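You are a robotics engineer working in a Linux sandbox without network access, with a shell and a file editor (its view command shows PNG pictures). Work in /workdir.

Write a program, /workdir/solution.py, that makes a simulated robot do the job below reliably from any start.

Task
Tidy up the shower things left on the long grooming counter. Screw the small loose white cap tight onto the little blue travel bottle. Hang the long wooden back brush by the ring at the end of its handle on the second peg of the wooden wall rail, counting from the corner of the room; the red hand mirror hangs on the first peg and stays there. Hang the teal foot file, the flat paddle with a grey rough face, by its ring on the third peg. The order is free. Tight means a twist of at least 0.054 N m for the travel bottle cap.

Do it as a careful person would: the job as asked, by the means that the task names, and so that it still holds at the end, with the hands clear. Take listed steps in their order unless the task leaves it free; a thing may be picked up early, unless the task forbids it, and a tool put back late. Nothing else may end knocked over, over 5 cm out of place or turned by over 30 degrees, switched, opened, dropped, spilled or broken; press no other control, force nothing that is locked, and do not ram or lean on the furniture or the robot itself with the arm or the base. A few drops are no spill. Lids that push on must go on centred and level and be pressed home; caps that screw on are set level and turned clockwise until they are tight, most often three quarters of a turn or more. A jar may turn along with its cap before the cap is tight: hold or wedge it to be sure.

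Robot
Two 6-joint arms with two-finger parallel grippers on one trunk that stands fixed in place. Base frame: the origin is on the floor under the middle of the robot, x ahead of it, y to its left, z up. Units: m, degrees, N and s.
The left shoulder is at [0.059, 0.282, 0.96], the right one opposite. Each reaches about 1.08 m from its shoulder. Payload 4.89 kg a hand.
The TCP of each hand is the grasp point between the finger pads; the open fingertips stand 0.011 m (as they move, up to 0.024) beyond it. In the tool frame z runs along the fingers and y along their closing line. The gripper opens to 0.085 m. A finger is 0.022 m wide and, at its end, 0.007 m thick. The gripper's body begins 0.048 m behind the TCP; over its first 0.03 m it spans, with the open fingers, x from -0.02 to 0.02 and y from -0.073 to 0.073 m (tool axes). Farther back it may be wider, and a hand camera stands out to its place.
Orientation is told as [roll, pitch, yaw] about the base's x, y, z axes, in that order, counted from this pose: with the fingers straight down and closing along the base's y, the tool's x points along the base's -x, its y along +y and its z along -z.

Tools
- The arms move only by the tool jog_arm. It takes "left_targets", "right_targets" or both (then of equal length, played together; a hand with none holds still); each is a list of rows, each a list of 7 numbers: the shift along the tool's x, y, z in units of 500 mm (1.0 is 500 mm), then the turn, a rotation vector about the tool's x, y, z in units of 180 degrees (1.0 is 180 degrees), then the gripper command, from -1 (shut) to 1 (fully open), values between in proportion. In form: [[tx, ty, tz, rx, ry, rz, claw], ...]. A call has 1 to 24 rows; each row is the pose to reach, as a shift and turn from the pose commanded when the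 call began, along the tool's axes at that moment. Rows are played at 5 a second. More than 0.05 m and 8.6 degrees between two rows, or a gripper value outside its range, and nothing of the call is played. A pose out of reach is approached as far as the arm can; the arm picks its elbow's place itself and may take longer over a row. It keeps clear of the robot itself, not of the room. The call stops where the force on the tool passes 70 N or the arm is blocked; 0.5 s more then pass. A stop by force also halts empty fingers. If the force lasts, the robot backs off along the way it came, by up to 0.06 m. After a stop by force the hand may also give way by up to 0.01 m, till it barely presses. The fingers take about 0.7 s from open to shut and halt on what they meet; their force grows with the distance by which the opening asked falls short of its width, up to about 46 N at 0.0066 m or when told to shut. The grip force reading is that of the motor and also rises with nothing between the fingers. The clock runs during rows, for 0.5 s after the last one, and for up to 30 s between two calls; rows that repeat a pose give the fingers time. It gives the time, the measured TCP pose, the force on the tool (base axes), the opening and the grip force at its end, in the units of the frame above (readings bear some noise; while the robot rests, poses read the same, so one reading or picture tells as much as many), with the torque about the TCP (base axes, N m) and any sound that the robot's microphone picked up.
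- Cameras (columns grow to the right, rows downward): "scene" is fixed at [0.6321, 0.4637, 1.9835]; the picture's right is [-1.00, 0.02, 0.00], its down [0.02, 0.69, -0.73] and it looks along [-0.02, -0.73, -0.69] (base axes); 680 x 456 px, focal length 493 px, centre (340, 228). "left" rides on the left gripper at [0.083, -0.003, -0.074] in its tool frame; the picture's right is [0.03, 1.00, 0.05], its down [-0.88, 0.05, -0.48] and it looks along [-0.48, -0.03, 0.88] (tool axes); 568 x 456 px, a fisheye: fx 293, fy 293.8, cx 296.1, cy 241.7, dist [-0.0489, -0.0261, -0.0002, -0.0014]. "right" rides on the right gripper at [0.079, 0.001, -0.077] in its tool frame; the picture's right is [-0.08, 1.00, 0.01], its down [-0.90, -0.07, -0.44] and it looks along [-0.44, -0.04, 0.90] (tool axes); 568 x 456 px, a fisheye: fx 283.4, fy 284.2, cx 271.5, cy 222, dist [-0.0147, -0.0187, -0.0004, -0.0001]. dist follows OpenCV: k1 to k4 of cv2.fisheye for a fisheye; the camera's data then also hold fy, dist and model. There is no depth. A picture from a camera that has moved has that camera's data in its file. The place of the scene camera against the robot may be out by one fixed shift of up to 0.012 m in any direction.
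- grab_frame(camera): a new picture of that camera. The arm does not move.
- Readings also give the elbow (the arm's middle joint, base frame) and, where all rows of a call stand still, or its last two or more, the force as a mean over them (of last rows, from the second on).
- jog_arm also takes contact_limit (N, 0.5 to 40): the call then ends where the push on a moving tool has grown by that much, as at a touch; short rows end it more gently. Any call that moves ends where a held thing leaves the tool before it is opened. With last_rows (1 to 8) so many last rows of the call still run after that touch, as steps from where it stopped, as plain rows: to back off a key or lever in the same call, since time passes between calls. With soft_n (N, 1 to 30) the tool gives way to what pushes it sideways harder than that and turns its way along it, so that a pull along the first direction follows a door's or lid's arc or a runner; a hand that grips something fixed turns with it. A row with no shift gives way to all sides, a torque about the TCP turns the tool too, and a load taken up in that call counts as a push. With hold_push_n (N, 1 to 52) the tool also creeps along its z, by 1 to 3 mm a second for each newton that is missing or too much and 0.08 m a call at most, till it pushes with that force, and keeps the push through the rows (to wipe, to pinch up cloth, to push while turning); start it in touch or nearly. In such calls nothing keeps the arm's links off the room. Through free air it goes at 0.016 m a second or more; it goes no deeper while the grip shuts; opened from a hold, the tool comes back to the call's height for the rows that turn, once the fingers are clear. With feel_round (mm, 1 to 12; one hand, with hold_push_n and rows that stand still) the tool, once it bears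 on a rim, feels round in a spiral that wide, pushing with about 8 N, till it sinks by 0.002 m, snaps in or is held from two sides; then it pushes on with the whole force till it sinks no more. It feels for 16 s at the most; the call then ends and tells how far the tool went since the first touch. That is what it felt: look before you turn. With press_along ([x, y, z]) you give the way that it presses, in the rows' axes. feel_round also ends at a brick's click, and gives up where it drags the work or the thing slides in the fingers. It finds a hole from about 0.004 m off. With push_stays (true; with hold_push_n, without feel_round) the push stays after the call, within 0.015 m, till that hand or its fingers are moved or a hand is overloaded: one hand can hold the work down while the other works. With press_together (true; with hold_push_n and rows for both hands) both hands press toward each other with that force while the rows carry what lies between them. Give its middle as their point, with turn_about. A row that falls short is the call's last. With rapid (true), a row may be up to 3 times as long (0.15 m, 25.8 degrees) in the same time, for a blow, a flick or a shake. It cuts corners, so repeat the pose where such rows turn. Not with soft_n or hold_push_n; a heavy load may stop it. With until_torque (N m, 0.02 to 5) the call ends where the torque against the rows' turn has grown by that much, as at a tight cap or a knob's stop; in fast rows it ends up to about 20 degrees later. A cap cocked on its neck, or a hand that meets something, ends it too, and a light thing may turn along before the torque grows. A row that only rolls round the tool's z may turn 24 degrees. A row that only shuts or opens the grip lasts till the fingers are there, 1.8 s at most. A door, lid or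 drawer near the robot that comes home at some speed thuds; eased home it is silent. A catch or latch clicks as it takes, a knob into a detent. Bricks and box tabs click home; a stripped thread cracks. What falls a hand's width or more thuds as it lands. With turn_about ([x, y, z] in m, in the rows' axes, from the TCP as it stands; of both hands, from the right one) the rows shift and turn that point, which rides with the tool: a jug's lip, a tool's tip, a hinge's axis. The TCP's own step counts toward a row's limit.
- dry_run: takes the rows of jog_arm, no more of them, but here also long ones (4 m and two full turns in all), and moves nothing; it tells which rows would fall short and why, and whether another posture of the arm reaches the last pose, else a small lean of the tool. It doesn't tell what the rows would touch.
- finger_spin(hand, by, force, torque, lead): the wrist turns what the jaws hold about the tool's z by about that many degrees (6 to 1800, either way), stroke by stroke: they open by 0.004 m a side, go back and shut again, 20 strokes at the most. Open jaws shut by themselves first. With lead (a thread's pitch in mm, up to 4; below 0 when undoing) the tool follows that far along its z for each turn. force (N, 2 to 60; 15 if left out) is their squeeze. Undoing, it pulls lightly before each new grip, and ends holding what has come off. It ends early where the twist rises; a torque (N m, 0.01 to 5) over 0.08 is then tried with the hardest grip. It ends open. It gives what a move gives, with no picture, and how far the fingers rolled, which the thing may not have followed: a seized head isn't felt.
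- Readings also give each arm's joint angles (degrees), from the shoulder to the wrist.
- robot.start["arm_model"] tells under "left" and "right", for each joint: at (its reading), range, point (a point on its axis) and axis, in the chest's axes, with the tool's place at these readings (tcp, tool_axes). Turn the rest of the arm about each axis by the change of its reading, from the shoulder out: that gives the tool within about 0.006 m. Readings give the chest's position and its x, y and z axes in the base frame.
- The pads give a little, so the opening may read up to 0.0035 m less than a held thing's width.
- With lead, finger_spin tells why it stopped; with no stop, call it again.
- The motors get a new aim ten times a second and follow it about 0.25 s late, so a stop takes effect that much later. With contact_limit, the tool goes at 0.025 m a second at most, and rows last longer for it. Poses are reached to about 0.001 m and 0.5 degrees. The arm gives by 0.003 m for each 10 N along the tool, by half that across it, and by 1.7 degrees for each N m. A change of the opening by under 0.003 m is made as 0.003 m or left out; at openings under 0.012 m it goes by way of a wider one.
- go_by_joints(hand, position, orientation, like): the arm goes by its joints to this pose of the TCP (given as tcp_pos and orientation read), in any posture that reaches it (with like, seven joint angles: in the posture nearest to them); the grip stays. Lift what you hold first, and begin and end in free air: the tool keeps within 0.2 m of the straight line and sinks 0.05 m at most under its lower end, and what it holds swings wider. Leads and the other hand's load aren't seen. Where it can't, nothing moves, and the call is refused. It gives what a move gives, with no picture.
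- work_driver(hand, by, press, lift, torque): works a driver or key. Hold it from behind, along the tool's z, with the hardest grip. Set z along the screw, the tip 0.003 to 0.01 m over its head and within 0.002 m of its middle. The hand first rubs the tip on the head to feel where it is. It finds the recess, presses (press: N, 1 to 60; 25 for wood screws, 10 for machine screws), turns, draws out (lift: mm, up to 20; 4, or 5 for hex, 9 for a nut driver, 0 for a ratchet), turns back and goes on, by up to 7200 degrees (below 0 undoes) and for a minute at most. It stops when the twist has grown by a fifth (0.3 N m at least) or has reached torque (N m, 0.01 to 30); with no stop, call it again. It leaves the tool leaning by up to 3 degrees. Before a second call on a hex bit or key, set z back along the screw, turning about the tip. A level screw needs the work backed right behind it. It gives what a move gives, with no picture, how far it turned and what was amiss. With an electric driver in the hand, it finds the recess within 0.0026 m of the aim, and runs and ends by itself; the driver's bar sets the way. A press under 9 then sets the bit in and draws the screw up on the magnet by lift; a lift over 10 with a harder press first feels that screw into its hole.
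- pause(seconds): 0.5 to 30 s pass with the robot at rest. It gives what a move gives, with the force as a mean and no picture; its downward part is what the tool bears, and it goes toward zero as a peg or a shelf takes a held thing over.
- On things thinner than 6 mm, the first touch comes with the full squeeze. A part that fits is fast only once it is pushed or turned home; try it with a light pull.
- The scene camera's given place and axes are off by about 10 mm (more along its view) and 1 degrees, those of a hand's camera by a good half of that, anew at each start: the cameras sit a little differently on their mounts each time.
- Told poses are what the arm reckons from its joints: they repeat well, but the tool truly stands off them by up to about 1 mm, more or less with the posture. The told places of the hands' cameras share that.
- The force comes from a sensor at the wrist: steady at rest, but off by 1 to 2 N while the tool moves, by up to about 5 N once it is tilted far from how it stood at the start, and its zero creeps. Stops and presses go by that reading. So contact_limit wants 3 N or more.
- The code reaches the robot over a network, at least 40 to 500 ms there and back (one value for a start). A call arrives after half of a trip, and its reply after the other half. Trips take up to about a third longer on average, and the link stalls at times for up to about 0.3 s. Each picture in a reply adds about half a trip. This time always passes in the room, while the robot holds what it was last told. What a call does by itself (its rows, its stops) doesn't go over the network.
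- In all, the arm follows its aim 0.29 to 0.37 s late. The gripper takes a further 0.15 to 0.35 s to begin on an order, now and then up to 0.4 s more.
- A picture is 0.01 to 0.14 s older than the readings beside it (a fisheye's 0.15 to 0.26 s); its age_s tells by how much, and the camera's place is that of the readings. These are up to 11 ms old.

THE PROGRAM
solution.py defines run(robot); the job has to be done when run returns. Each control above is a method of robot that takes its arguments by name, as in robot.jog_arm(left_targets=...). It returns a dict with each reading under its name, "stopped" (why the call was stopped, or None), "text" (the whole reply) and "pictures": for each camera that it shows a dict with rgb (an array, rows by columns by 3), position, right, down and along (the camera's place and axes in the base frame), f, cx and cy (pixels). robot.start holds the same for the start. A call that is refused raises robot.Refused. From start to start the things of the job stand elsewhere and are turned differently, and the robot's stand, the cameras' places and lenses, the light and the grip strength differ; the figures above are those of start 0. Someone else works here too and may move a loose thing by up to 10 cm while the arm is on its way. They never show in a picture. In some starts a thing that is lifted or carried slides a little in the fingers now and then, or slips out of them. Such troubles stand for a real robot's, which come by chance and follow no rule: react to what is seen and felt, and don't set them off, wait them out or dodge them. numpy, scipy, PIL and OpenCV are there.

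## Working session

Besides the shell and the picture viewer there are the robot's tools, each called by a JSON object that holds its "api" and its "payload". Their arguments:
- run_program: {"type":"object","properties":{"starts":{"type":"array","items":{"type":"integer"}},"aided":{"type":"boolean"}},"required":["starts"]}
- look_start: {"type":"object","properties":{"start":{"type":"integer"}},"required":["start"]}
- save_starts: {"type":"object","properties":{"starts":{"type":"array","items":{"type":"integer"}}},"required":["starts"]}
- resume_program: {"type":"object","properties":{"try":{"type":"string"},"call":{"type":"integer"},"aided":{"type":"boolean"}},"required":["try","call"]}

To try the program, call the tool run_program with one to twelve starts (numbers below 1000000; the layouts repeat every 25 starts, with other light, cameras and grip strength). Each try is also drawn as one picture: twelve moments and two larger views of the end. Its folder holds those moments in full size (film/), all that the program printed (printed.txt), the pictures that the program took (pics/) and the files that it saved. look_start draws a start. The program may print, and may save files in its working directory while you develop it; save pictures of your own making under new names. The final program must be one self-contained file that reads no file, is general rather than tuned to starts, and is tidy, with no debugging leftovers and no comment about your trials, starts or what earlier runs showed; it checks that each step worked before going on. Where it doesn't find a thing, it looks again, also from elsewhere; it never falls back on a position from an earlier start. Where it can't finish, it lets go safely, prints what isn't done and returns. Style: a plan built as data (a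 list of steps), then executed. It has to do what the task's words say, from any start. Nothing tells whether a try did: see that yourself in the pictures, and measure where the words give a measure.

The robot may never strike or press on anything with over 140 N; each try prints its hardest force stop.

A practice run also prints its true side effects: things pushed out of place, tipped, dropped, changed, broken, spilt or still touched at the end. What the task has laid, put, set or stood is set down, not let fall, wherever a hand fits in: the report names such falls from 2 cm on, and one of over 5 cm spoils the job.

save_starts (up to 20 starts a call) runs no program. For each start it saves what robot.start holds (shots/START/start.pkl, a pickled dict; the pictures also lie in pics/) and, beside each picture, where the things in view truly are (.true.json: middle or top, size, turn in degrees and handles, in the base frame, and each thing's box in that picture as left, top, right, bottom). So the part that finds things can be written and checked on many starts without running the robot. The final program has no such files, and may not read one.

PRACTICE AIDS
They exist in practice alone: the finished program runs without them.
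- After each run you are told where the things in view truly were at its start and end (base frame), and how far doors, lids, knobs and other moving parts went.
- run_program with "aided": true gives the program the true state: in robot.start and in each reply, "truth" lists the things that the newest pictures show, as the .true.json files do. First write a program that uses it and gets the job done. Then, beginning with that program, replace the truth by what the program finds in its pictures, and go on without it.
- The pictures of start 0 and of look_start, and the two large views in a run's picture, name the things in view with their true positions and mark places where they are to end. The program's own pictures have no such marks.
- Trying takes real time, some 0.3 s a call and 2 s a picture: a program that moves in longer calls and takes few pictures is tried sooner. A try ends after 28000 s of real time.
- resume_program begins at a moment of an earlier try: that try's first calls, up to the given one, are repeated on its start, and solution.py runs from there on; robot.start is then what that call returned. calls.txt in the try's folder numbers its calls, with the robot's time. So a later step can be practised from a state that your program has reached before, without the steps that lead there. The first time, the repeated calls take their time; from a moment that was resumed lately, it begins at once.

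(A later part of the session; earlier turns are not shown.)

View /workdir/pics/z.png

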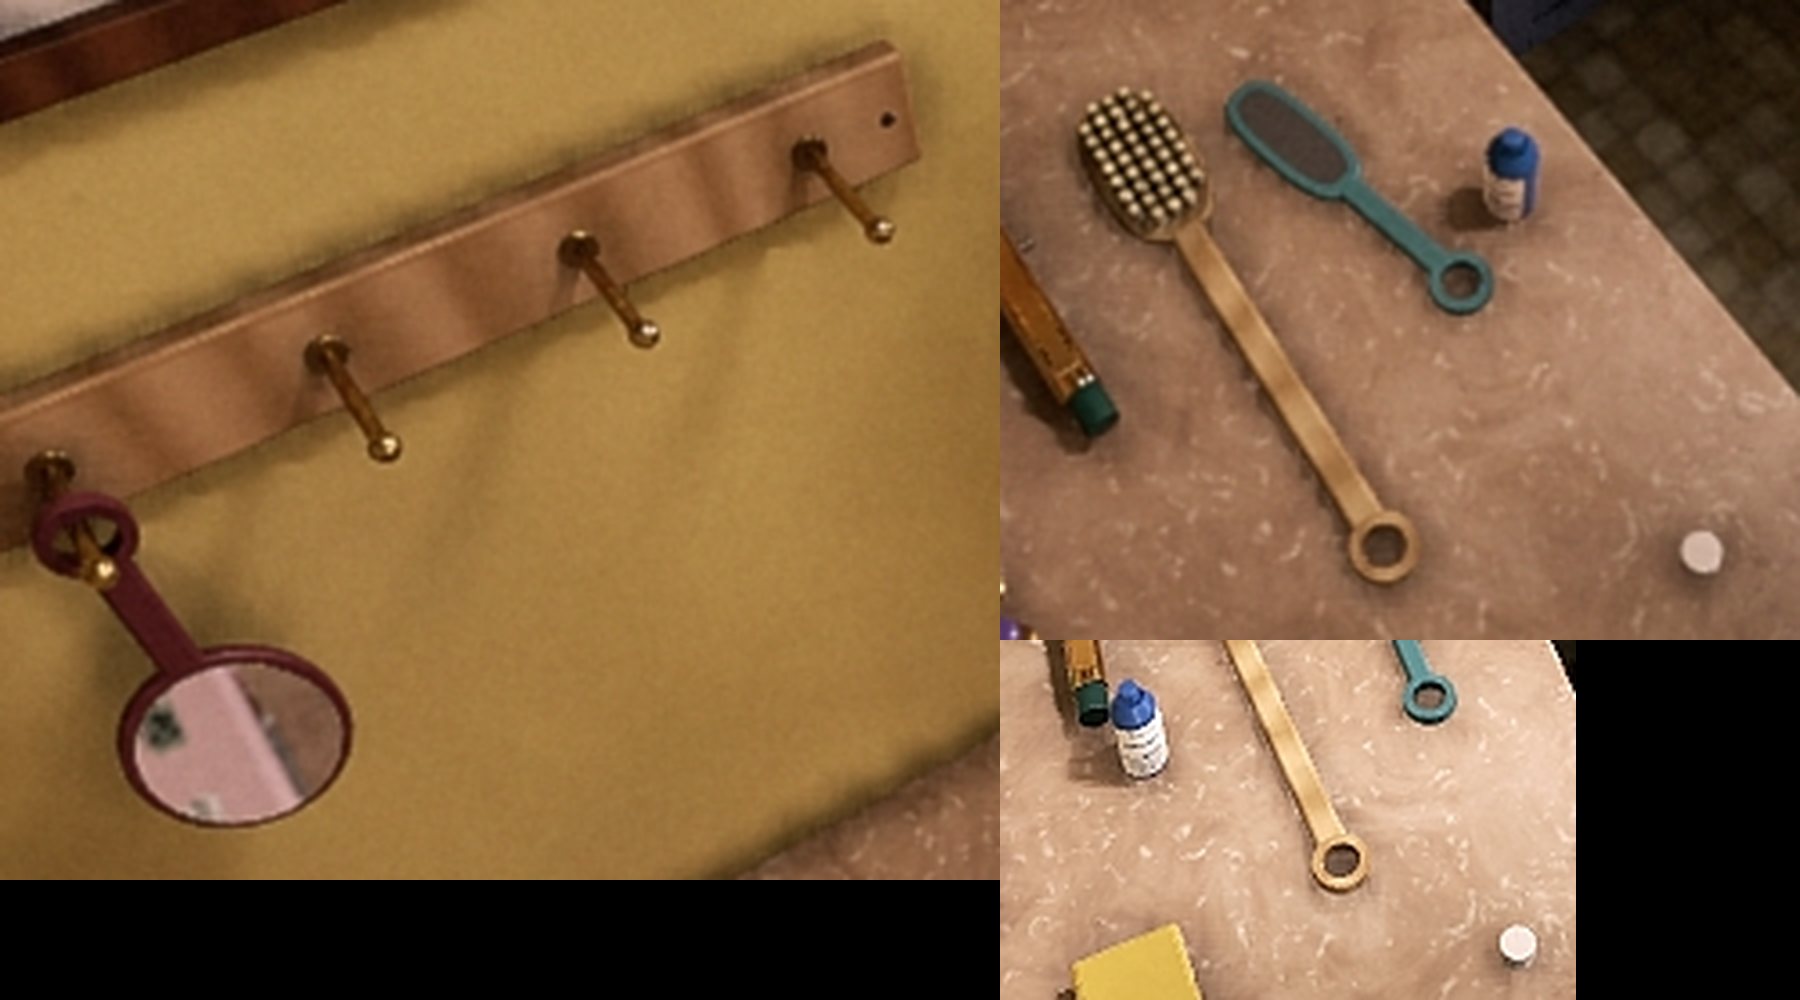

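View /workdir/pics/z2.png

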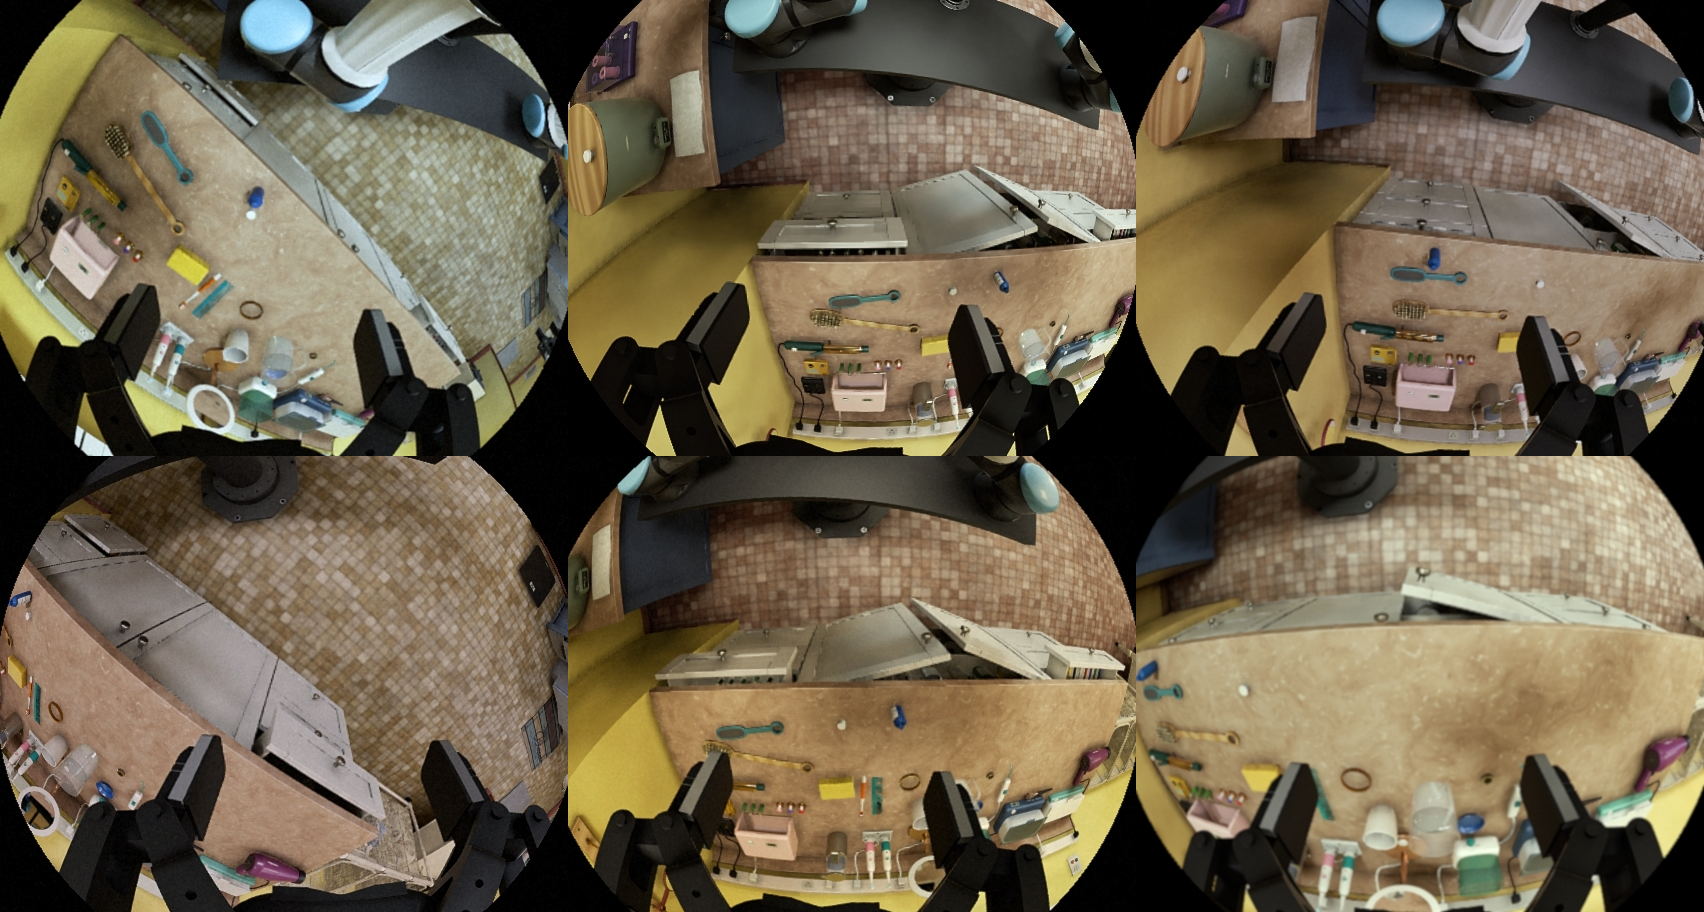

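```bash
mkdir -p /workdir/dev && cd /workdir/dev && cat > base.py <<'EOF'
import numpy as np
import cv2
from scipy.spatial.transform import Rotation

UP = np.array([0.0, 0.0, 1.0])
FINGERS_DOWN = np.diag([-1.0, 1.0, -1.0])
MIRROR = np.diag([1.0, -1.0, 1.0])


def unit(v):
    v = np.asarray(v, float)
    return v / np.linalg.norm(v, axis=-1, keepdims=True)


def turn(axis, degrees):
    return Rotation.from_rotvec(unit(axis) * np.radians(degrees)).as_matrix()


def heading(degrees):
    return np.array([np.cos(np.radians(degrees)), np.sin(np.radians(degrees)), 0.0])


def frame(origin, z, x):
    """A pose with the given z axis and an x axis as near to x as can be."""
    z = unit(z)
    y = unit(np.cross(z, x))
    return pose(origin, np.column_stack([np.cross(y, z), y, z]))


def pose(origin=(0, 0, 0), axes=np.eye(3)):
    result = np.eye(4)
    result[:3, :3], result[:3, 3] = axes, origin
    return result


def shifted(start, by):
    return pose(start[:3, 3] + by, start[:3, :3])


def carry(transform, points):
    return np.asarray(points) @ transform[:3, :3].T + transform[:3, 3]


def gap(a, b):
    """Distance in metres and angle in degrees between two poses."""
    cosine = (np.trace(a[:3, :3].T @ b[:3, :3]) - 1) / 2
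    return np.linalg.norm(a[:3, 3] - b[:3, 3]), np.degrees(np.arccos(np.clip(cosine, -1, 1)))


def line(a, b, step=0.04, angle=7.5):
    """Poses along the straight way from a to b, without a."""
    distance, degrees = gap(a, b)
    count = max(1, int(np.ceil(max(distance / step, degrees / angle))))
    spin = Rotation.from_matrix(a[:3, :3].T @ b[:3, :3]).as_rotvec()
    return [pose(a[:3, 3] + (b[:3, 3] - a[:3, 3]) * k / count,
                 a[:3, :3] @ Rotation.from_rotvec(spin * k / count).as_matrix())
            for k in range(1, count + 1)]


class Chain:
    """Closed-form kinematics of one arm; the left arm is the right one's mirror image."""

    def __init__(self, start, side):
        model = start["arm_model"][side]
        self.flip = np.eye(3) if side == "right" else MIRROR
        point = np.array(model["point"]) @ self.flip
        across, wrist = np.array(model["axis"][1]) @ self.flip, np.array(model["axis"][5]) @ self.flip
        self.root = point[0] + np.array(start["chest position"]) @ self.flip
        self.upper = np.linalg.norm(np.cross(point[3] - point[1], across))
        self.fore = np.linalg.norm(np.cross(point[4] - point[3], across))
        self.offset = abs((point[5] - point[0]) @ across)
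        self.link = abs((point[6] - point[5]) @ wrist)
        self.hand = np.linalg.norm(np.cross(np.array(model["tcp"]) @ self.flip - point[5], wrist))
        self.limits = np.delete(np.array(model["range"]), 2, axis=0)

    def bones(self, joints):
        a = np.radians(joints)
        out = np.array([np.cos(a[0]), np.sin(a[0]), 0])
        across = np.array([-out[1], out[0], 0])
        elbow = self.root + self.upper * (out * np.sin(a[1]) + UP * np.cos(a[1]))
        wrist = elbow + self.fore * (out * np.sin(a[1] + a[2]) + UP * np.cos(a[1] + a[2]))
        dip = a[1] + a[2] - a[3]
        link = out * np.cos(dip) - UP * np.sin(dip)
        z = -(out * np.sin(dip) + UP * np.cos(dip)) * np.sin(a[4]) + across * np.cos(a[4])
        x = -link * np.cos(a[5]) - np.cross(z, link) * np.sin(a[5])
        centre = wrist + self.offset * across + self.link * link
        return [v @ self.flip for v in (self.root, elbow, wrist, centre, across, z, x)]

    def forward(self, joints):
        *_, centre, _, z, x = self.bones(joints)
        return frame(centre + self.hand * z, z, x)

    def inverse(self, tool, wrist_sign=1):
        x, z, tcp = tool[:3, 0] @ self.flip, tool[:3, 2] @ self.flip, tool[:3, 3] @ self.flip
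        centre = tcp - self.hand * z - self.root
        radius = np.hypot(centre[0], centre[1])
        if radius < self.offset + 0.02:
            return None
        swing = np.arctan2(centre[1], centre[0]) - np.arcsin(self.offset / radius)
        out = np.array([np.cos(swing), np.sin(swing), 0])
        across = np.array([-out[1], out[0], 0])
        bend = wrist_sign * np.arccos(np.clip(z @ across, -1, 1))
        dip = np.arctan2(-wrist_sign * (z @ out), -wrist_sign * z[2])
        link = out * np.cos(dip) - UP * np.sin(dip)
        roll = np.arctan2(-x @ np.cross(z, link), -x @ link)
        wrist = centre - self.link * link
        ahead, height = wrist @ out, wrist[2]
        cosine = (ahead ** 2 + height ** 2 - self.upper ** 2 - self.fore ** 2) / (2 * self.upper * self.fore)
        if abs(cosine) > 1:
            return None
        elbow = np.arccos(cosine)
        lift = np.arctan2(ahead, height) - np.arctan2(self.fore * np.sin(elbow), self.upper + self.fore * cosine)
        joints = np.degrees([swing, lift, elbow, lift + elbow - dip, bend, roll])
        joints[3] = (joints[3] - self.limits[3, 0]) % 360 + self.limits[3, 0]
        return joints if np.all((joints >= self.limits[:, 0]) & (joints <= self.limits[:, 1])) else None


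class View:
    """One picture with the geometry of its camera."""

    def __init__(self, picture):
        self.rgb = np.ascontiguousarray(picture["rgb"], dtype=np.uint8)
        self.eye = np.array(picture["position"], float)
        self.axes = np.column_stack([picture["right"], picture["down"], picture["along"]]).astype(float)
        self.focal = np.array([picture["f"], picture.get("fy", picture["f"])], float)
        self.centre = np.array([picture["cx"], picture["cy"]], float)
        self.fisheye = picture.get("model") == "fisheye"
        self.dist = np.array(picture["dist"], float) if self.fisheye else None

    def _stretch(self, angle):
        return 1 + sum(k * angle ** (2 * n + 2) for n, k in enumerate(self.dist))

    def project(self, points):
        local = (np.asarray(points, float) - self.eye) @ self.axes
        if not self.fisheye:
            return local[..., :2] / np.maximum(local[..., 2:], 1e-6) * self.focal + self.centre
        radius = np.maximum(np.linalg.norm(local[..., :2], axis=-1, keepdims=True), 1e-9)
        angle = np.minimum(np.arctan2(radius, local[..., 2:]), 1.3)
        return local[..., :2] / radius * angle * self._stretch(angle) * self.focal + self.centre

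    def rays(self, pixels):
        flat = (np.asarray(pixels, float) - self.centre) / self.focal
        if self.fisheye:
            radius = np.maximum(np.linalg.norm(flat, axis=-1, keepdims=True), 1e-9)
            angle = radius
            for _ in range(12):
                angle = np.minimum(radius / self._stretch(angle), 1.3)
            flat = flat / radius * np.tan(angle)
        return unit(np.concatenate([flat, np.ones_like(flat[..., :1])], axis=-1) @ self.axes.T)

    def on_plane(self, pixels, point, normal=UP):
        rays = self.rays(pixels)
        return self.eye + rays * (((point - self.eye) @ normal) / (rays @ normal))[..., None]
EOF
cat > explib.py <<'EOF'

import pickle, time


class Arm:
    def __init__(self, robot, side):
        self.robot, self.side = robot, side
        self.state = robot.start
        self.chain = Chain(robot.start if "arm_model" in robot.start else MODEL, side)
        self.claw = 1.0 if robot.start[side + "_width"] > 0.08 else -1.0

    def read(self, k):
        return self.state[f"{self.side}_{k}"]

    @property
    def tool(self):
        return pose(self.read("tcp_pos"), Rotation.from_euler("xyz", self.read("orientation"), degrees=True).as_matrix() @ FINGERS_DOWN)

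    @property
    def joints(self):
        return np.delete(np.array(self.read("joint angles")), 2)

    def show(self, tag=""):
        s = self.state
        print(tag, "t", s["t"], self.read("tcp_pos"), self.read("orientation"), "F", self.read("contact_force"), "M", self.read("moment"), "w", self.read("width"), self.read("finger_force"), "stop", s["stopped"], list(s.get("pictures", {})))

    def play(self, poses, width=None, **kw):
        if width is not None:
            self.claw = float(np.clip(width / 0.0425 - 1, -1, 1))
        ref = self.tool
        for i in range(0, len(poses), 24):
            rows = []
            for p in poses[i:i + 24]:
                d = np.linalg.inv(ref) @ p
                rows.append([*map(float, d[:3, 3] / 0.5), *map(float, Rotation.from_matrix(d[:3, :3]).as_rotvec() / np.pi), self.claw])
            self.state = self.robot.jog_arm(**{self.side + "_targets": rows}, **kw)
            ref = p
            if self.state["stopped"]:
                break
        return self.state["stopped"]

    def move(self, goal, width=None, step=0.04, angle=7.5, hold=0, **kw):
        return self.play(line(self.tool, goal, step, angle) + [goal] * hold, width, **kw)

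    def grip(self, width, n=3):
        return self.play([self.tool] * n, width)

    def look(self, name, cam=None):
        r = self.robot.grab_frame(camera=cam or self.side)
        pickle.dump(dict(pic=r["pictures"][cam or self.side], tool=self.tool, truth=r.get("truth"), width=self.read("width")), open(name + ".pkl", "wb"))
        return r


def thing(state, name):
    return next(t for t in state["truth"] if name in t["name"])
EOF
python3 - <<'EOF'
import pickle
d=pickle.load(open('/workdir/shots/0/start.pkl','rb'))
open('/workdir/dev/explib.py','a').write("\n\nMODEL = "+repr({'arm_model':d['arm_model'],'chest position':d['chest position']})+"\n")
EOF
cat > t1.py <<'EOF'
from base import *
import pickle
for s in range(0,14,3):
    d=pickle.load(open(f'/workdir/shots/{s}/start.pkl','rb'))
    for side in ('left','right'):
        c=Chain(d,side); q=np.delete(d[side+'_joint angles'],2)
        T=pose(d[side+'_tcp_pos'],Rotation.from_euler('xyz',d[side+'_orientation'],degrees=True).as_matrix()@FINGERS_DOWN)
        print(s,side,np.round(gap(T,c.forward(q)),4),np.round(c.inverse(T)-q,2),np.round([c.upper,c.fore,c.offset,c.link,c.hand],4))
EOF
python3 t1.py
cat > e1.py <<'EOF'


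def run(robot):
    print(robot.start["truth"])
    R = Arm(robot, "right")
    S = robot.start
    brush, file_, bottle, peg2, peg3 = [thing(S, n) for n in ("brush", "file", "bottle", "second", "third")]
    z0 = brush["foot_top_z"][0]
    # camera looking straight down: the tool leans outward by 26 degrees
    def cam_down(p, xdir, h, lean=26):
        xdir = unit(xdir)
        z = -UP * np.cos(np.radians(lean)) + xdir * np.sin(np.radians(lean))
        T = frame((0, 0, 0), z, xdir)
        return shifted(T, np.array([p[0], p[1], z0 + h]) - T[:3, :3] @ [0.08, 0, -0.077])
    R.move(frame((0.6, -0.25, 1.25), -UP, (-1, 0, 0))); R.show(); print(R.state["text"]); print(R.state.keys())
    r = R.look("a0"); print(r["text"], r.keys())
    R.move(frame((0.7, -0.25, 1.15), -UP, (-1, 0, 0))); R.show(); R.look("a1")
    R.move(frame((0.74, -0.13, 0.95), -UP, (-1, 0, 0))); R.show(); R.look("cap1")
    b = np.array(bottle["centre"])
    R.move(frame(b + [0, 0, 0.09], -UP, (-1, 0, 0))); R.show(); R.look("bot1")
    R.move(frame(b + [-0.03, 0, 0.05], -UP, (-1, 0, 0))); R.show(); R.look("bot2"); R.look("s1", "scene"); R.look("l1", "left")
    R.move(frame((0.8, -0.25, 1.05), -UP, (-1, 0, 0)))
    for n, t in (("brush", brush), ("file", file_)):
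        u = -heading(t["yaw"])
        ring = np.array(t["centre"]) + u * (t["size"][0] / 2 - 0.02)
        R.move(cam_down(t["centre"], u, 0.28)); R.show(); R.look(n + "1")
        R.move(cam_down(ring, u, 0.15)); R.show(); R.look(n + "2")
    R.look("s2", "scene"); R.look("l2", "left")
    R.move(frame((0.7, -0.3, 1.2), -UP, (-1, 0, 0)))
    R.move(frame((0.7, -0.3, 1.2), -UP, (0, -1, 0))); print(R.joints)
    p = np.array(peg3["top"])
    R.move(frame(p + [-0.05, 0.2, -0.05], (0.4, -1, -0.2), UP)); R.show(); print(R.joints); R.look("peg1")
    R.move(frame(p + [0.0, 0.07, -0.07], (0.4, -1, 0), UP)); R.show(); print(R.joints); R.look("peg2"); R.look("s3", "scene")
    R.move(frame(p + [-0.07, 0.05, -0.08], (1, -1, 0.1), UP)); R.show(); print(R.joints); R.look("peg3")
EOF
cat base.py explib.py e1.py > ../solution.py
```

```text
0 left [0.0004 0.    ] [ 0.01  0.05 -0.07 -0.01  0.    0.01] [0.425  0.3919 0.134  0.1    0.2421]
0 right [0.0007 0.1414] [-0.05  0.05  0.03 -0.02  0.04  0.05] [0.4251 0.392  0.134  0.1    0.242 ]
3 left [0.0009 0.0906] [-0.03 -0.04 -0.04 -0.04  0.08 -0.03] [0.425  0.392  0.134  0.0999 0.2421]
3 right [0.0005 0.1   ] [0.02 0.04 0.01 0.05 0.   0.12] [0.4249 0.392  0.134  0.1    0.2421]
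6 left [0.0007 0.1   ] [ 0.02 -0.02 -0.06  0.02  0.    0.02] [0.425  0.3919 0.134  0.1    0.242 ]
6 right [0.0004 0.1026] [ 0.04  0.04  0.03 -0.01  0.07  0.04] [0.425  0.3919 0.134  0.1    0.242 ]
9 left [0.0004 0.0009] [-0.   -0.05  0.08  0.04  0.   -0.  ] [0.425  0.392  0.1341 0.1    0.242 ]
9 right [0.0006 0.1   ] [-0.   -0.06 -0.03  0.01 -0.02 -0.  ] [0.4249 0.3921 0.134  0.1    0.2421]
12 left [0.0006 0.1   ] [-0.07 -0.    0.02  0.01  0.    0.03] [0.4249 0.392  0.134  0.1    0.242 ]
12 right [0.0004 0.1   ] [ 0.01  0.03  0.01 -0.05  0.    0.01] [0.425  0.392  0.134  0.1    0.2421]
```

{"api": "run_program", "payload": {"starts": [0], "aided": true}}

```text
start 0: the program ran to its end; ended at 46 s after 32 calls; force stops 0; side effects: none; picture: runs/002_start0/film.png
truly, at the start (base frame, m): travel shampoo bottle middle [0.861, -0.082, 0.898], turned 27.0 degrees; back brush middle [0.866, -0.389, 0.87], turned -89.0 degrees; second peg top [0.962, -0.682, 1.342], turned 176.0 degrees; pumice foot file middle [0.697, -0.367, 0.862], turned -105.0 degrees; third peg top [0.853, -0.674, 1.342], turned 176.0 degrees
truly, at the end (base frame, m): travel shampoo bottle middle [0.861, -0.082, 0.898], turned 27.0 degrees; back brush middle [0.866, -0.389, 0.87], turned -89.0 degrees; second peg top [0.962, -0.682, 1.342], turned 176.0 degrees; pumice foot file middle [0.697, -0.367, 0.862], turned -105.0 degrees; third peg top [0.853, -0.674, 1.342], turned 176.0 degrees; hand mirror middle [1.072, -0.691, 1.244], turned 142.0 degrees; curling iron clamp middle [0.945, -0.529, 0.896], turned to -0.0 degrees (shut 0.0, open 22.0)
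truly, parts that move: curling iron clamp turns from 0 (shut) to 22 (open) degrees: -0 at the start, -0 to -0 on the way, -0 at the end; curling iron switch slides from 0 (shut) to 12 (open) mm: 0 at the start, 0 to 0 on the way, 0 at the end; battery tester test button slides from 0 (shut) to 3 (open) mm: -0 at the start, -0 to -0 on the way, -0 at the end; nail lamp start button slides from 0 (shut) to 3 (open) mm: -0 at the start, -0 to -0 on the way, -0 at the end; right counter top drawer slides from 0 (shut) to 504 (open) mm: 0 at the start, 0 to 0 on the way, 0 at the end
9, 77.1, 90.0, 0.5]
left_elbow: [0.0319, 0.4132, 1.3839]
right_tcp_pos: [0.6, -0.2492, 1.2499]
right_orientation: [-0.1, 0.1, -0.1]
right_contact_force: [0.4, 0.8, 0.6]
right_moment: [-0.11, 0.06, 0.0]
right_width: 0.0851
right_finger_force: 0.1
right_joint angles: [3.9, 10.3, 0.0, 62.8, 72.9, 90.1, 4.0]
right_elbow: [0.1363, -0.408, 1.3779]
right joints allow a turn about the tool's z of: [170.0, -170.0]
chest position: [-0.0001, 0.0001, 0.96]
chest axes: [[1.0, 0.0001, 0.0002], [-0.0001, 1.0, 0.0], [-0.0002, 0.0, 1.0]]
dict_keys(['stopped', 'text', 't', 'left_tcp_pos', 'left_orientation', 'left_contact_force', 'left_moment', 'left_width', 'left_finger_force', 'left_joint angles', 'left_elbow', 'right_tcp_pos', 'right_orientation', 'right_contact_force', 'right_moment', 'right_width', 'right_finger_force', 'right_joint angles', 'right_elbow', "right joints allow a turn about the tool's z of", 'chest position', 'chest axes', 'truth', 'pictures'])
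taken dict_keys(['stopped', 'text', 'taken', 'truth', 'pictures'])
 t 5.3 [0.7, -0.2501, 1.1502] [0.0, 0.2, -0.1] F [0.0, 0.0, 0.1] M [0.0, 0.02, 0.01] w 0.0851 0.0 stop None []
 t 8.2 [0.7409, -0.1291, 0.951] [0.0, -0.3, 0.3] F [-0.3, -0.3, 0.1] M [0.09, -0.03, -0.01] w 0.0851 0.0 stop None []
 t 10.7 [0.8608, -0.0829, 0.9881] [-0.1, -0.2, -0.2] F [0.2, 0.6, -0.3] M [-0.08, 0.03, -0.01] w 0.0851 0.1 stop None []
 t 12.9 [0.8315, -0.082, 0.9487] [0.0, 0.2, 0.3] F [0.3, 0.3, 0.1] M [-0.03, 0.04, 0.02] w 0.0851 0.0 stop None []
 t 20.4 [0.867, -0.4265, 1.0335] [-0.3, 26.0, -89.2] F [-0.2, 1.4, -1.1] M [-0.09, -0.02, -0.01] w 0.0851 0.0 stop None []
 t 23.1 [0.8644, -0.279, 0.9048] [0.2, 25.9, -88.8] F [0.6, 0.7, -1.0] M [0.0, 0.08, 0.01] w 0.0851 0.0 stop None []
 t 26.4 [0.6866, -0.404, 1.0322] [0.2, 26.0, -104.9] F [0.2, 0.6, -1.3] M [0.01, 0.02, -0.02] w 0.0851 0.1 stop None []
 t 28.8 [0.7079, -0.3249, 0.9044] [0.2, 25.9, -104.8] F [0.1, 0.2, -1.2] M [0.06, 0.0, 0.01] w 0.0851 0.0 stop None []
[ -1.4  21.4  55.9  77.3  89.8 -91.2]
 t 41.1 [0.7756, -0.4284, 1.2688] [-6.0, 58.9, 101.3] F [1.0, -0.1, 0.4] M [0.01, 0.1, -0.1] w 0.0851 0.0 stop None []
[   4.8   24.9   63.5  109.8  146.5 -111.6]
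 t 43.1 [0.7756, -0.4283, 1.2686] [-6.1, 58.9, 101.3] F [1.1, -0.1, 0.3] M [0.0, 0.1, -0.12] w 0.0851 0.1 stop None []
[   4.8   24.9   63.5  109.9  146.5 -111.6]
 t 45.5 [0.7756, -0.4283, 1.2686] [-6.1, 58.9, 101.3] F [0.9, 0.1, 0.4] M [-0.01, 0.1, -0.09] w 0.0851 0.1 stop None []
[   4.8   24.9   63.5  109.9  146.5 -111.6]
```

```bash
cd /workdir; ls runs/002_start0 runs/002_start0/*/ | head -80; tail -n 12 runs/002_start0/calls.txt | cut -c1-600; python3 -c "
import pickle,cv2,numpy as np
names=['a0','a1','cap1','bot1','bot2','brush1','brush2','file1','file2','peg1']
ims=[pickle.load(open(f'runs/002_start0/{n}.pkl','rb'))['pic']['rgb'] for n in names]
cv2.imwrite('pics/z.png',np.vstack([np.hstack(ims[1:4]),np.hstack(ims[4:7]),np.hstack(ims[7:10])])[...,::-1])
"
```

```text
runs/002_start0:
a0.pkl
a1.pkl
bot1.pkl
bot2.pkl
brush1.pkl
brush2.pkl
calls.txt
cap1.pkl
file1.pkl
file2.pkl
film
film.png
l1.pkl
l2.pkl
peg1.pkl
peg2.pkl
peg3.pkl
pics
printed.txt
s1.pkl
s2.pkl
s3.pkl
solution.py

runs/002_start0/film/:
00_0s.png
01_5s.png
02_11s.png
03_14s.png
04_20s.png
05_26s.png
06_26s.png
07_30s.png
08_38s.png
09_44s.png
10_44s.png
11_46s.png

runs/002_start0/pics/:
000_left.json
000_left.png
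000_right.json
000_right.png
000_scene.json
000_scene.png
002_right.json
002_right.png
005_right.json
005_right.png
007_right.json
007_right.png
010_right.json
010_right.png
012_right.json
012_right.png
013_scene.json
013_scene.png
014_left.json
014_left.png
018_right.json
018_right.png
020_right.json
020_right.png
023_right.json
023_right.png
025_right.json
025_right.png
026_scene.json
026_scene.png
027_left.json
027_left.png
032_right.json
032_right.png
034_right.json
034_right.png
036_scene.json
036_scene.png
038_right.json
038_right.png
21 29.2 s grab_frame
22 29.7 s grab_frame
23 30.4 s grab_frame
24 34.6 s jog_arm
25 38.2 s jog_arm
26 41.1 s jog_arm
27 41.6 s grab_frame
28 43.1 s jog_arm
29 43.5 s grab_frame
30 44.1 s grab_frame
31 45.5 s jog_arm
32 46.0 s grab_frame
```

View /workdir/runs/002_start0/film.png

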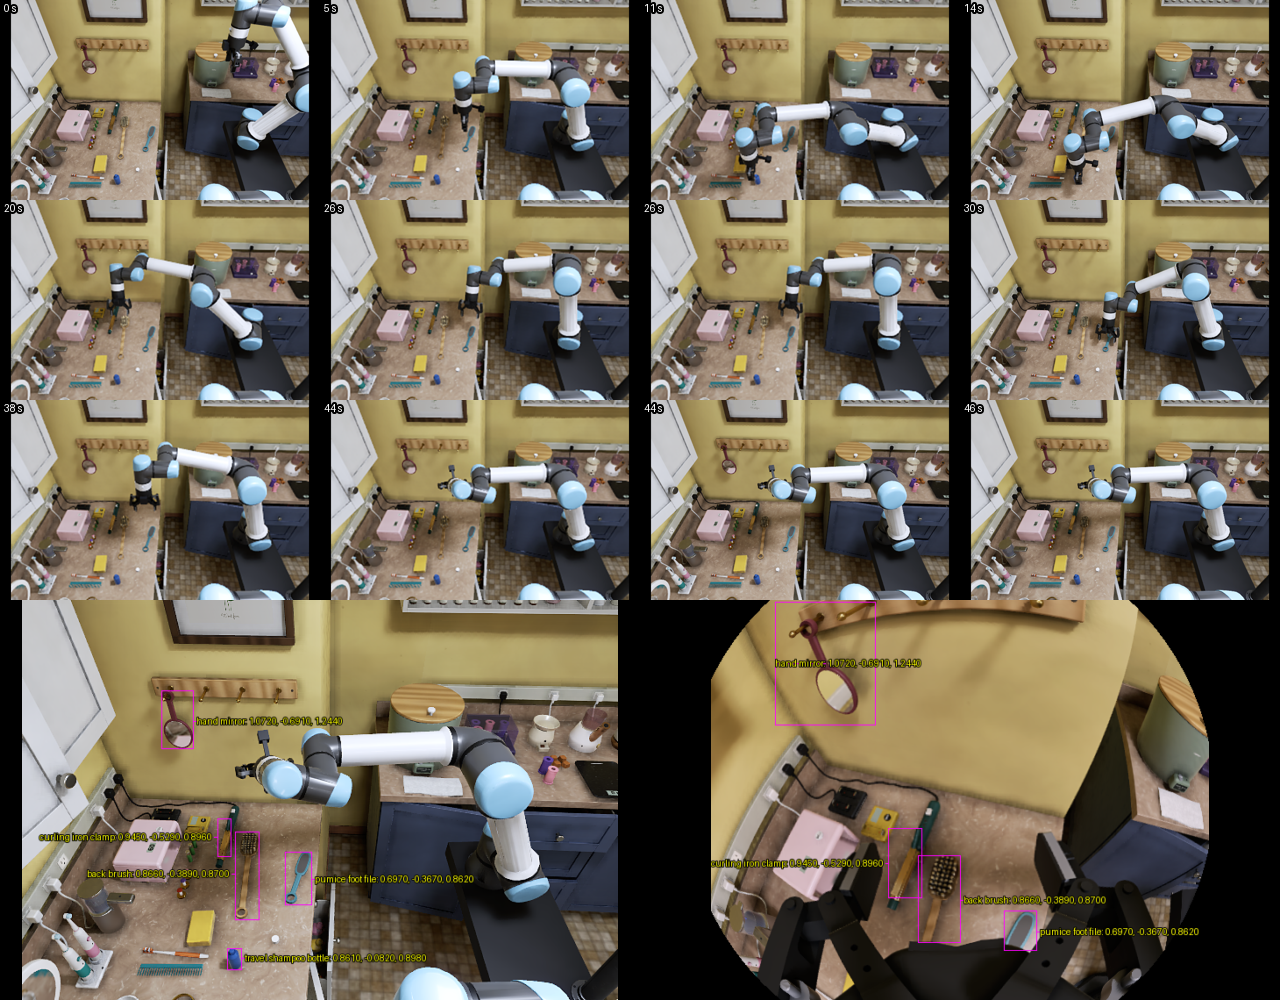

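View /workdir/pics/z.png

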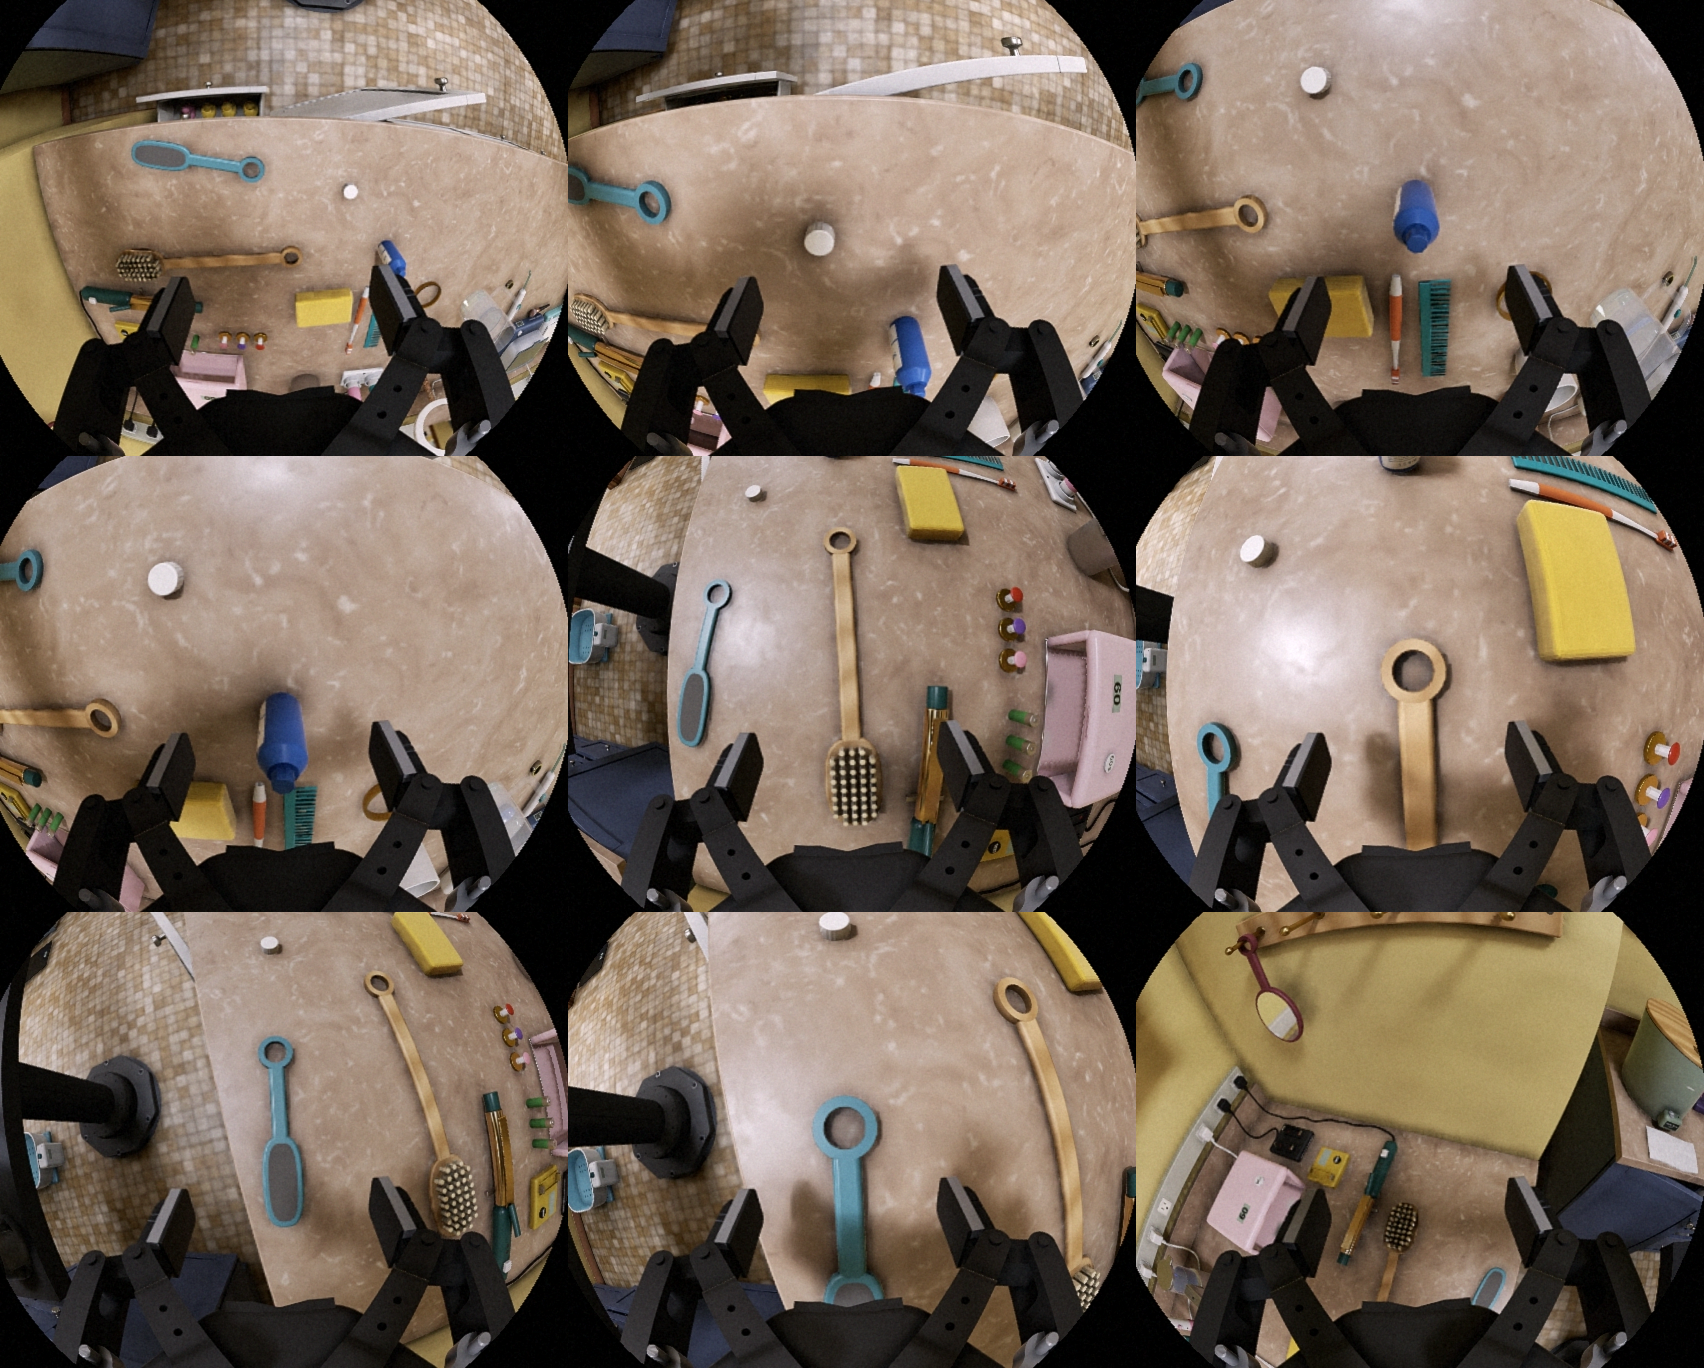

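```bash
cd /workdir/dev && cat >> explib.py <<'EOF'


def extra(state):
    keep = [l for l in state["text"].split("\n") if not l.startswith(("left_", "right_", "chest", "t:", "right joints", "left joints"))]
    return " | ".join(keep)


def dry(A, poses, claw=None):
    rows = []
    for p in poses:
        d = np.linalg.inv(A.tool) @ p
        rows.append([*map(float, d[:3, 3] / 0.5), *map(float, Rotation.from_matrix(d[:3, :3]).as_rotvec() / np.pi), A.claw if claw is None else claw])
    try:
        return A.robot.dry_run(**{A.side + "_targets": rows})
    except A.robot.Refused as e:
        return {"text": "REFUSED " + str(e)}


def goj(A, q):
    T = A.chain.forward(q)
    try:
        A.state = A.robot.go_by_joints(hand=A.side, position=[float(v) for v in T[:3, 3]], orientation=[float(v) for v in Rotation.from_matrix(T[:3, :3] @ FINGERS_DOWN.T).as_euler("xyz", degrees=True)], like=[float(v) for v in np.insert(q, 2, 0)])
        print("goj", np.round(q), "->", A.joints, A.state["t"], extra(A.state))
    except A.robot.Refused as e:
        print("goj", np.round(q), "REFUSED", e)
EOF
cat > e2.py <<'EOF'


def run(robot):
    R = Arm(robot, "right")
    print(extra(robot.start))
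    p = np.array([0.853, -0.674, 1.342])
    goal = frame(p + [-0.05, 0.2, -0.05], (0.4, -1, -0.2), UP)
    print(R.chain.inverse(goal))
    r = dry(R, line(R.tool, goal)); print({k: v for k, v in r.items() if k != "truth"})
    R.grip(0.02, 5)
    r = dry(R, line(R.tool, goal)); print(r["text"])
    q0 = np.array([10, 10, 70, 80, 120, -90.])
    goj(R, q0)
    for q6 in (-90, -135, -45, 0, 90):
        q = q0.copy(); q[5] = q6
        goj(R, q)
        ps = []
        for q5 in np.arange(122, 170, 2):
            q[4] = q5; ps.append(R.chain.forward(q))
        print(q6, dry(R, ps)["text"])
    for q in ([10, 10, 70, 80, 55, 90], [10, 10, 70, 80, 15, 90], [10, 10, 70, 80, -15, 90], [10, 20, 80, 100, -70, 90], [10, 25, 90, 115, -120, 90]):
        goj(R, np.array(q, float))
    R.look("u1"); R.look("s1", "scene")
    for q6 in (90, 45, 135, -90):
        q = np.array([10, 25, 90, 115, -120, q6], float)
        goj(R, q)
        ps = []
        for q5 in np.arange(122, 170, 2):
            q[4] = -q5; ps.append(R.chain.forward(q))
        print(q6, dry(R, ps)["text"])
    R.look("u2"); R.look("s2", "scene")
EOF
cat base.py explib.py e2.py > ../solution.py
```

```text
(no output)
```

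{"api": "resume_program", "payload": {"try": "runs/002_start0", "call": 26, "aided": true}}

```text
start 0: the program ran to its end; ended at 74 s after 31 calls; force stops 0; side effects: none; picture: runs/003_start0/film.png
truly, at the start (base frame, m): travel shampoo bottle middle [0.861, -0.082, 0.898], turned 27.0 degrees; back brush middle [0.866, -0.389, 0.87], turned -89.0 degrees; second peg top [0.962, -0.682, 1.342], turned 176.0 degrees; pumice foot file middle [0.697, -0.367, 0.862], turned -105.0 degrees; third peg top [0.853, -0.674, 1.342], turned 176.0 degrees
truly, at the end (base frame, m): travel shampoo bottle middle [0.861, -0.082, 0.898], turned 27.0 degrees; back brush middle [0.866, -0.389, 0.87], turned -89.0 degrees; second peg top [0.962, -0.682, 1.342], turned 176.0 degrees; pumice foot file middle [0.697, -0.367, 0.862], turned -105.0 degrees; third peg top [0.853, -0.674, 1.342], turned 176.0 degrees
truly, parts that move: curling iron clamp turns from 0 (shut) to 22 (open) degrees: -0 at the start, -0 to -0 on the way, -0 at the end; nail lamp start button slides from 0 (shut) to 3 (open) mm: -0 at the start, -0 to -0 on the way, -0 at the end; right counter top drawer slides from 0 (shut) to 504 (open) mm: 0 at the start, 0 to 0 on the way, 0 at the end
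  70.   80.  120. -135.] -> [  10.    10.1   69.8   79.7  120.  -135. ] 50.6 
-135 right hand would fall short: row 21, 22, 23, 24 (row 21: the arm would meet the robot's body; short by 0.003 m and 1.0 degrees; no clear posture reaches the last pose from here; it does with the tool turned by [11.0, 0.0, 10.0] degrees about the base axes)
goj [ 10.  10.  70.  80. 120. -45.] -> [ 10.   10.2  69.7  79.5 120.1 -44.6] 54.2 
-45 every row is in reach
goj [ 10.  10.  70.  80. 120.   0.] -> [ 10.   10.   70.1  80.1 120.    0.4] 56.8 
0 every row is in reach
goj [ 10.  10.  70.  80. 120.  90.] -> [ 10.  10.  70.  80. 120.  90.] 60.2 
90 right hand would fall short: row 22, 23, 24 (row 22: the arm would meet the robot's body; short by 0.007 m and 2.0 degrees; no clear posture reaches the last pose from here; it does with the tool turned by [15.0, 3.0, 0.0] degrees about the base axes)
goj [10. 10. 70. 80. 55. 90.] -> [10.1 10.  70.1 80.2 55.2 90.2] 63.1 
goj [10. 10. 70. 80. 15. 90.] -> [10.  10.  70.  80.3 15.1 90.5] 65.1 
goj [ 10.  10.  70.  80. -15.  90.] -> [ 10.   10.   69.8  79.8 -14.9  90.1] 67.0 
goj [ 10.  20.  80. 100. -70.  90.] REFUSED it found no way there; nothing moved
goj [  10.   25.   90.  115. -120.   90.] REFUSED it found no way there; nothing moved
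goj [  10.   25.   90.  115. -120.   90.] REFUSED it found no way there; nothing moved
90 right hand would fall short: row 23, 24 (row 23: the arm would meet the robot's body; short by 0.007 m and 2.0 degrees; no clear posture reaches the last pose from here; it does with the tool turned by [1.0, -3.0, -15.0] degrees about the base axes)
goj [  10.   25.   90.  115. -120.   45.] REFUSED it found no way there; nothing moved
45 every row is in reach
goj [  10.   25.   90.  115. -120.  135.] REFUSED it found no way there; nothing moved
135 right hand would fall short: row 23, 24 (row 23: the arm would meet the robot's body; short by 0.011 m and 2.0 degrees; no clear posture reaches the last pose from here; it does with the tool turned by [-11.0, 0.0, 10.0] degrees about the base axes)
goj [  10.   25.   90.  115. -120.  -90.] REFUSED it found no way there; nothing moved
-90 right hand would fall short: row 1, 2, 3, 4, 5, 6, 7, 8, 9, 10, 11, 12, 13, 14, 15, 16, 17, 18, 19, 20, 21, 22, 23, 24 (row 1: joint 6 at its end (1 is at the shoulder); short by 0.281 m and 129.0 degrees; no clear posture reaches the last pose from here; it does with the tool turned by [-1.0, 3.0, 15.0] degrees about the base axes)
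```

```bash
cd /workdir; head -n 8 runs/003_start0/printed.txt | cut -c1-900
```

```text
right hand out of reach, approached as far as the arm can: row 9 (row 9: the arm would meet the robot's body; short by 0.018 m and 7.0 degrees)
[   2.85488056   32.23749078   68.07878991  160.55002595  158.42307996
 -151.9939087 ]
{'stopped': None, 'text': "right hand would fall short: row 1, 2, 3 (row 1: the arm would meet the robot's body; short by 0.019 m and 7.0 degrees; another posture of the arm reaches the last pose)", 'right hand would fall short': "row 1, 2, 3 (row 1: the arm would meet the robot's body; short by 0.019 m and 7.0 degrees; another posture of the arm reaches the last pose)", 'pictures': {}}
every row is in reach
goj [ 10.  10.  70.  80. 120. -90.] -> [ 10.2   9.9  70.2  80.2 120.2 -89.9] 46.9 
goj [ 10.  10.  70.  80. 120. -90.] -> [ 10.1  10.   70.   79.9 120.1 -89.9] 48.1 
-90 right hand would fall short: row 22, 23, 24 (row 22: the arm would meet the robot's body; short by 0.007 m and 2.0 degrees; no clear posture reaches the last pose from here; it does with the tool turned by [1.0, -3.0, 15.0] degrees about the base axes)
```

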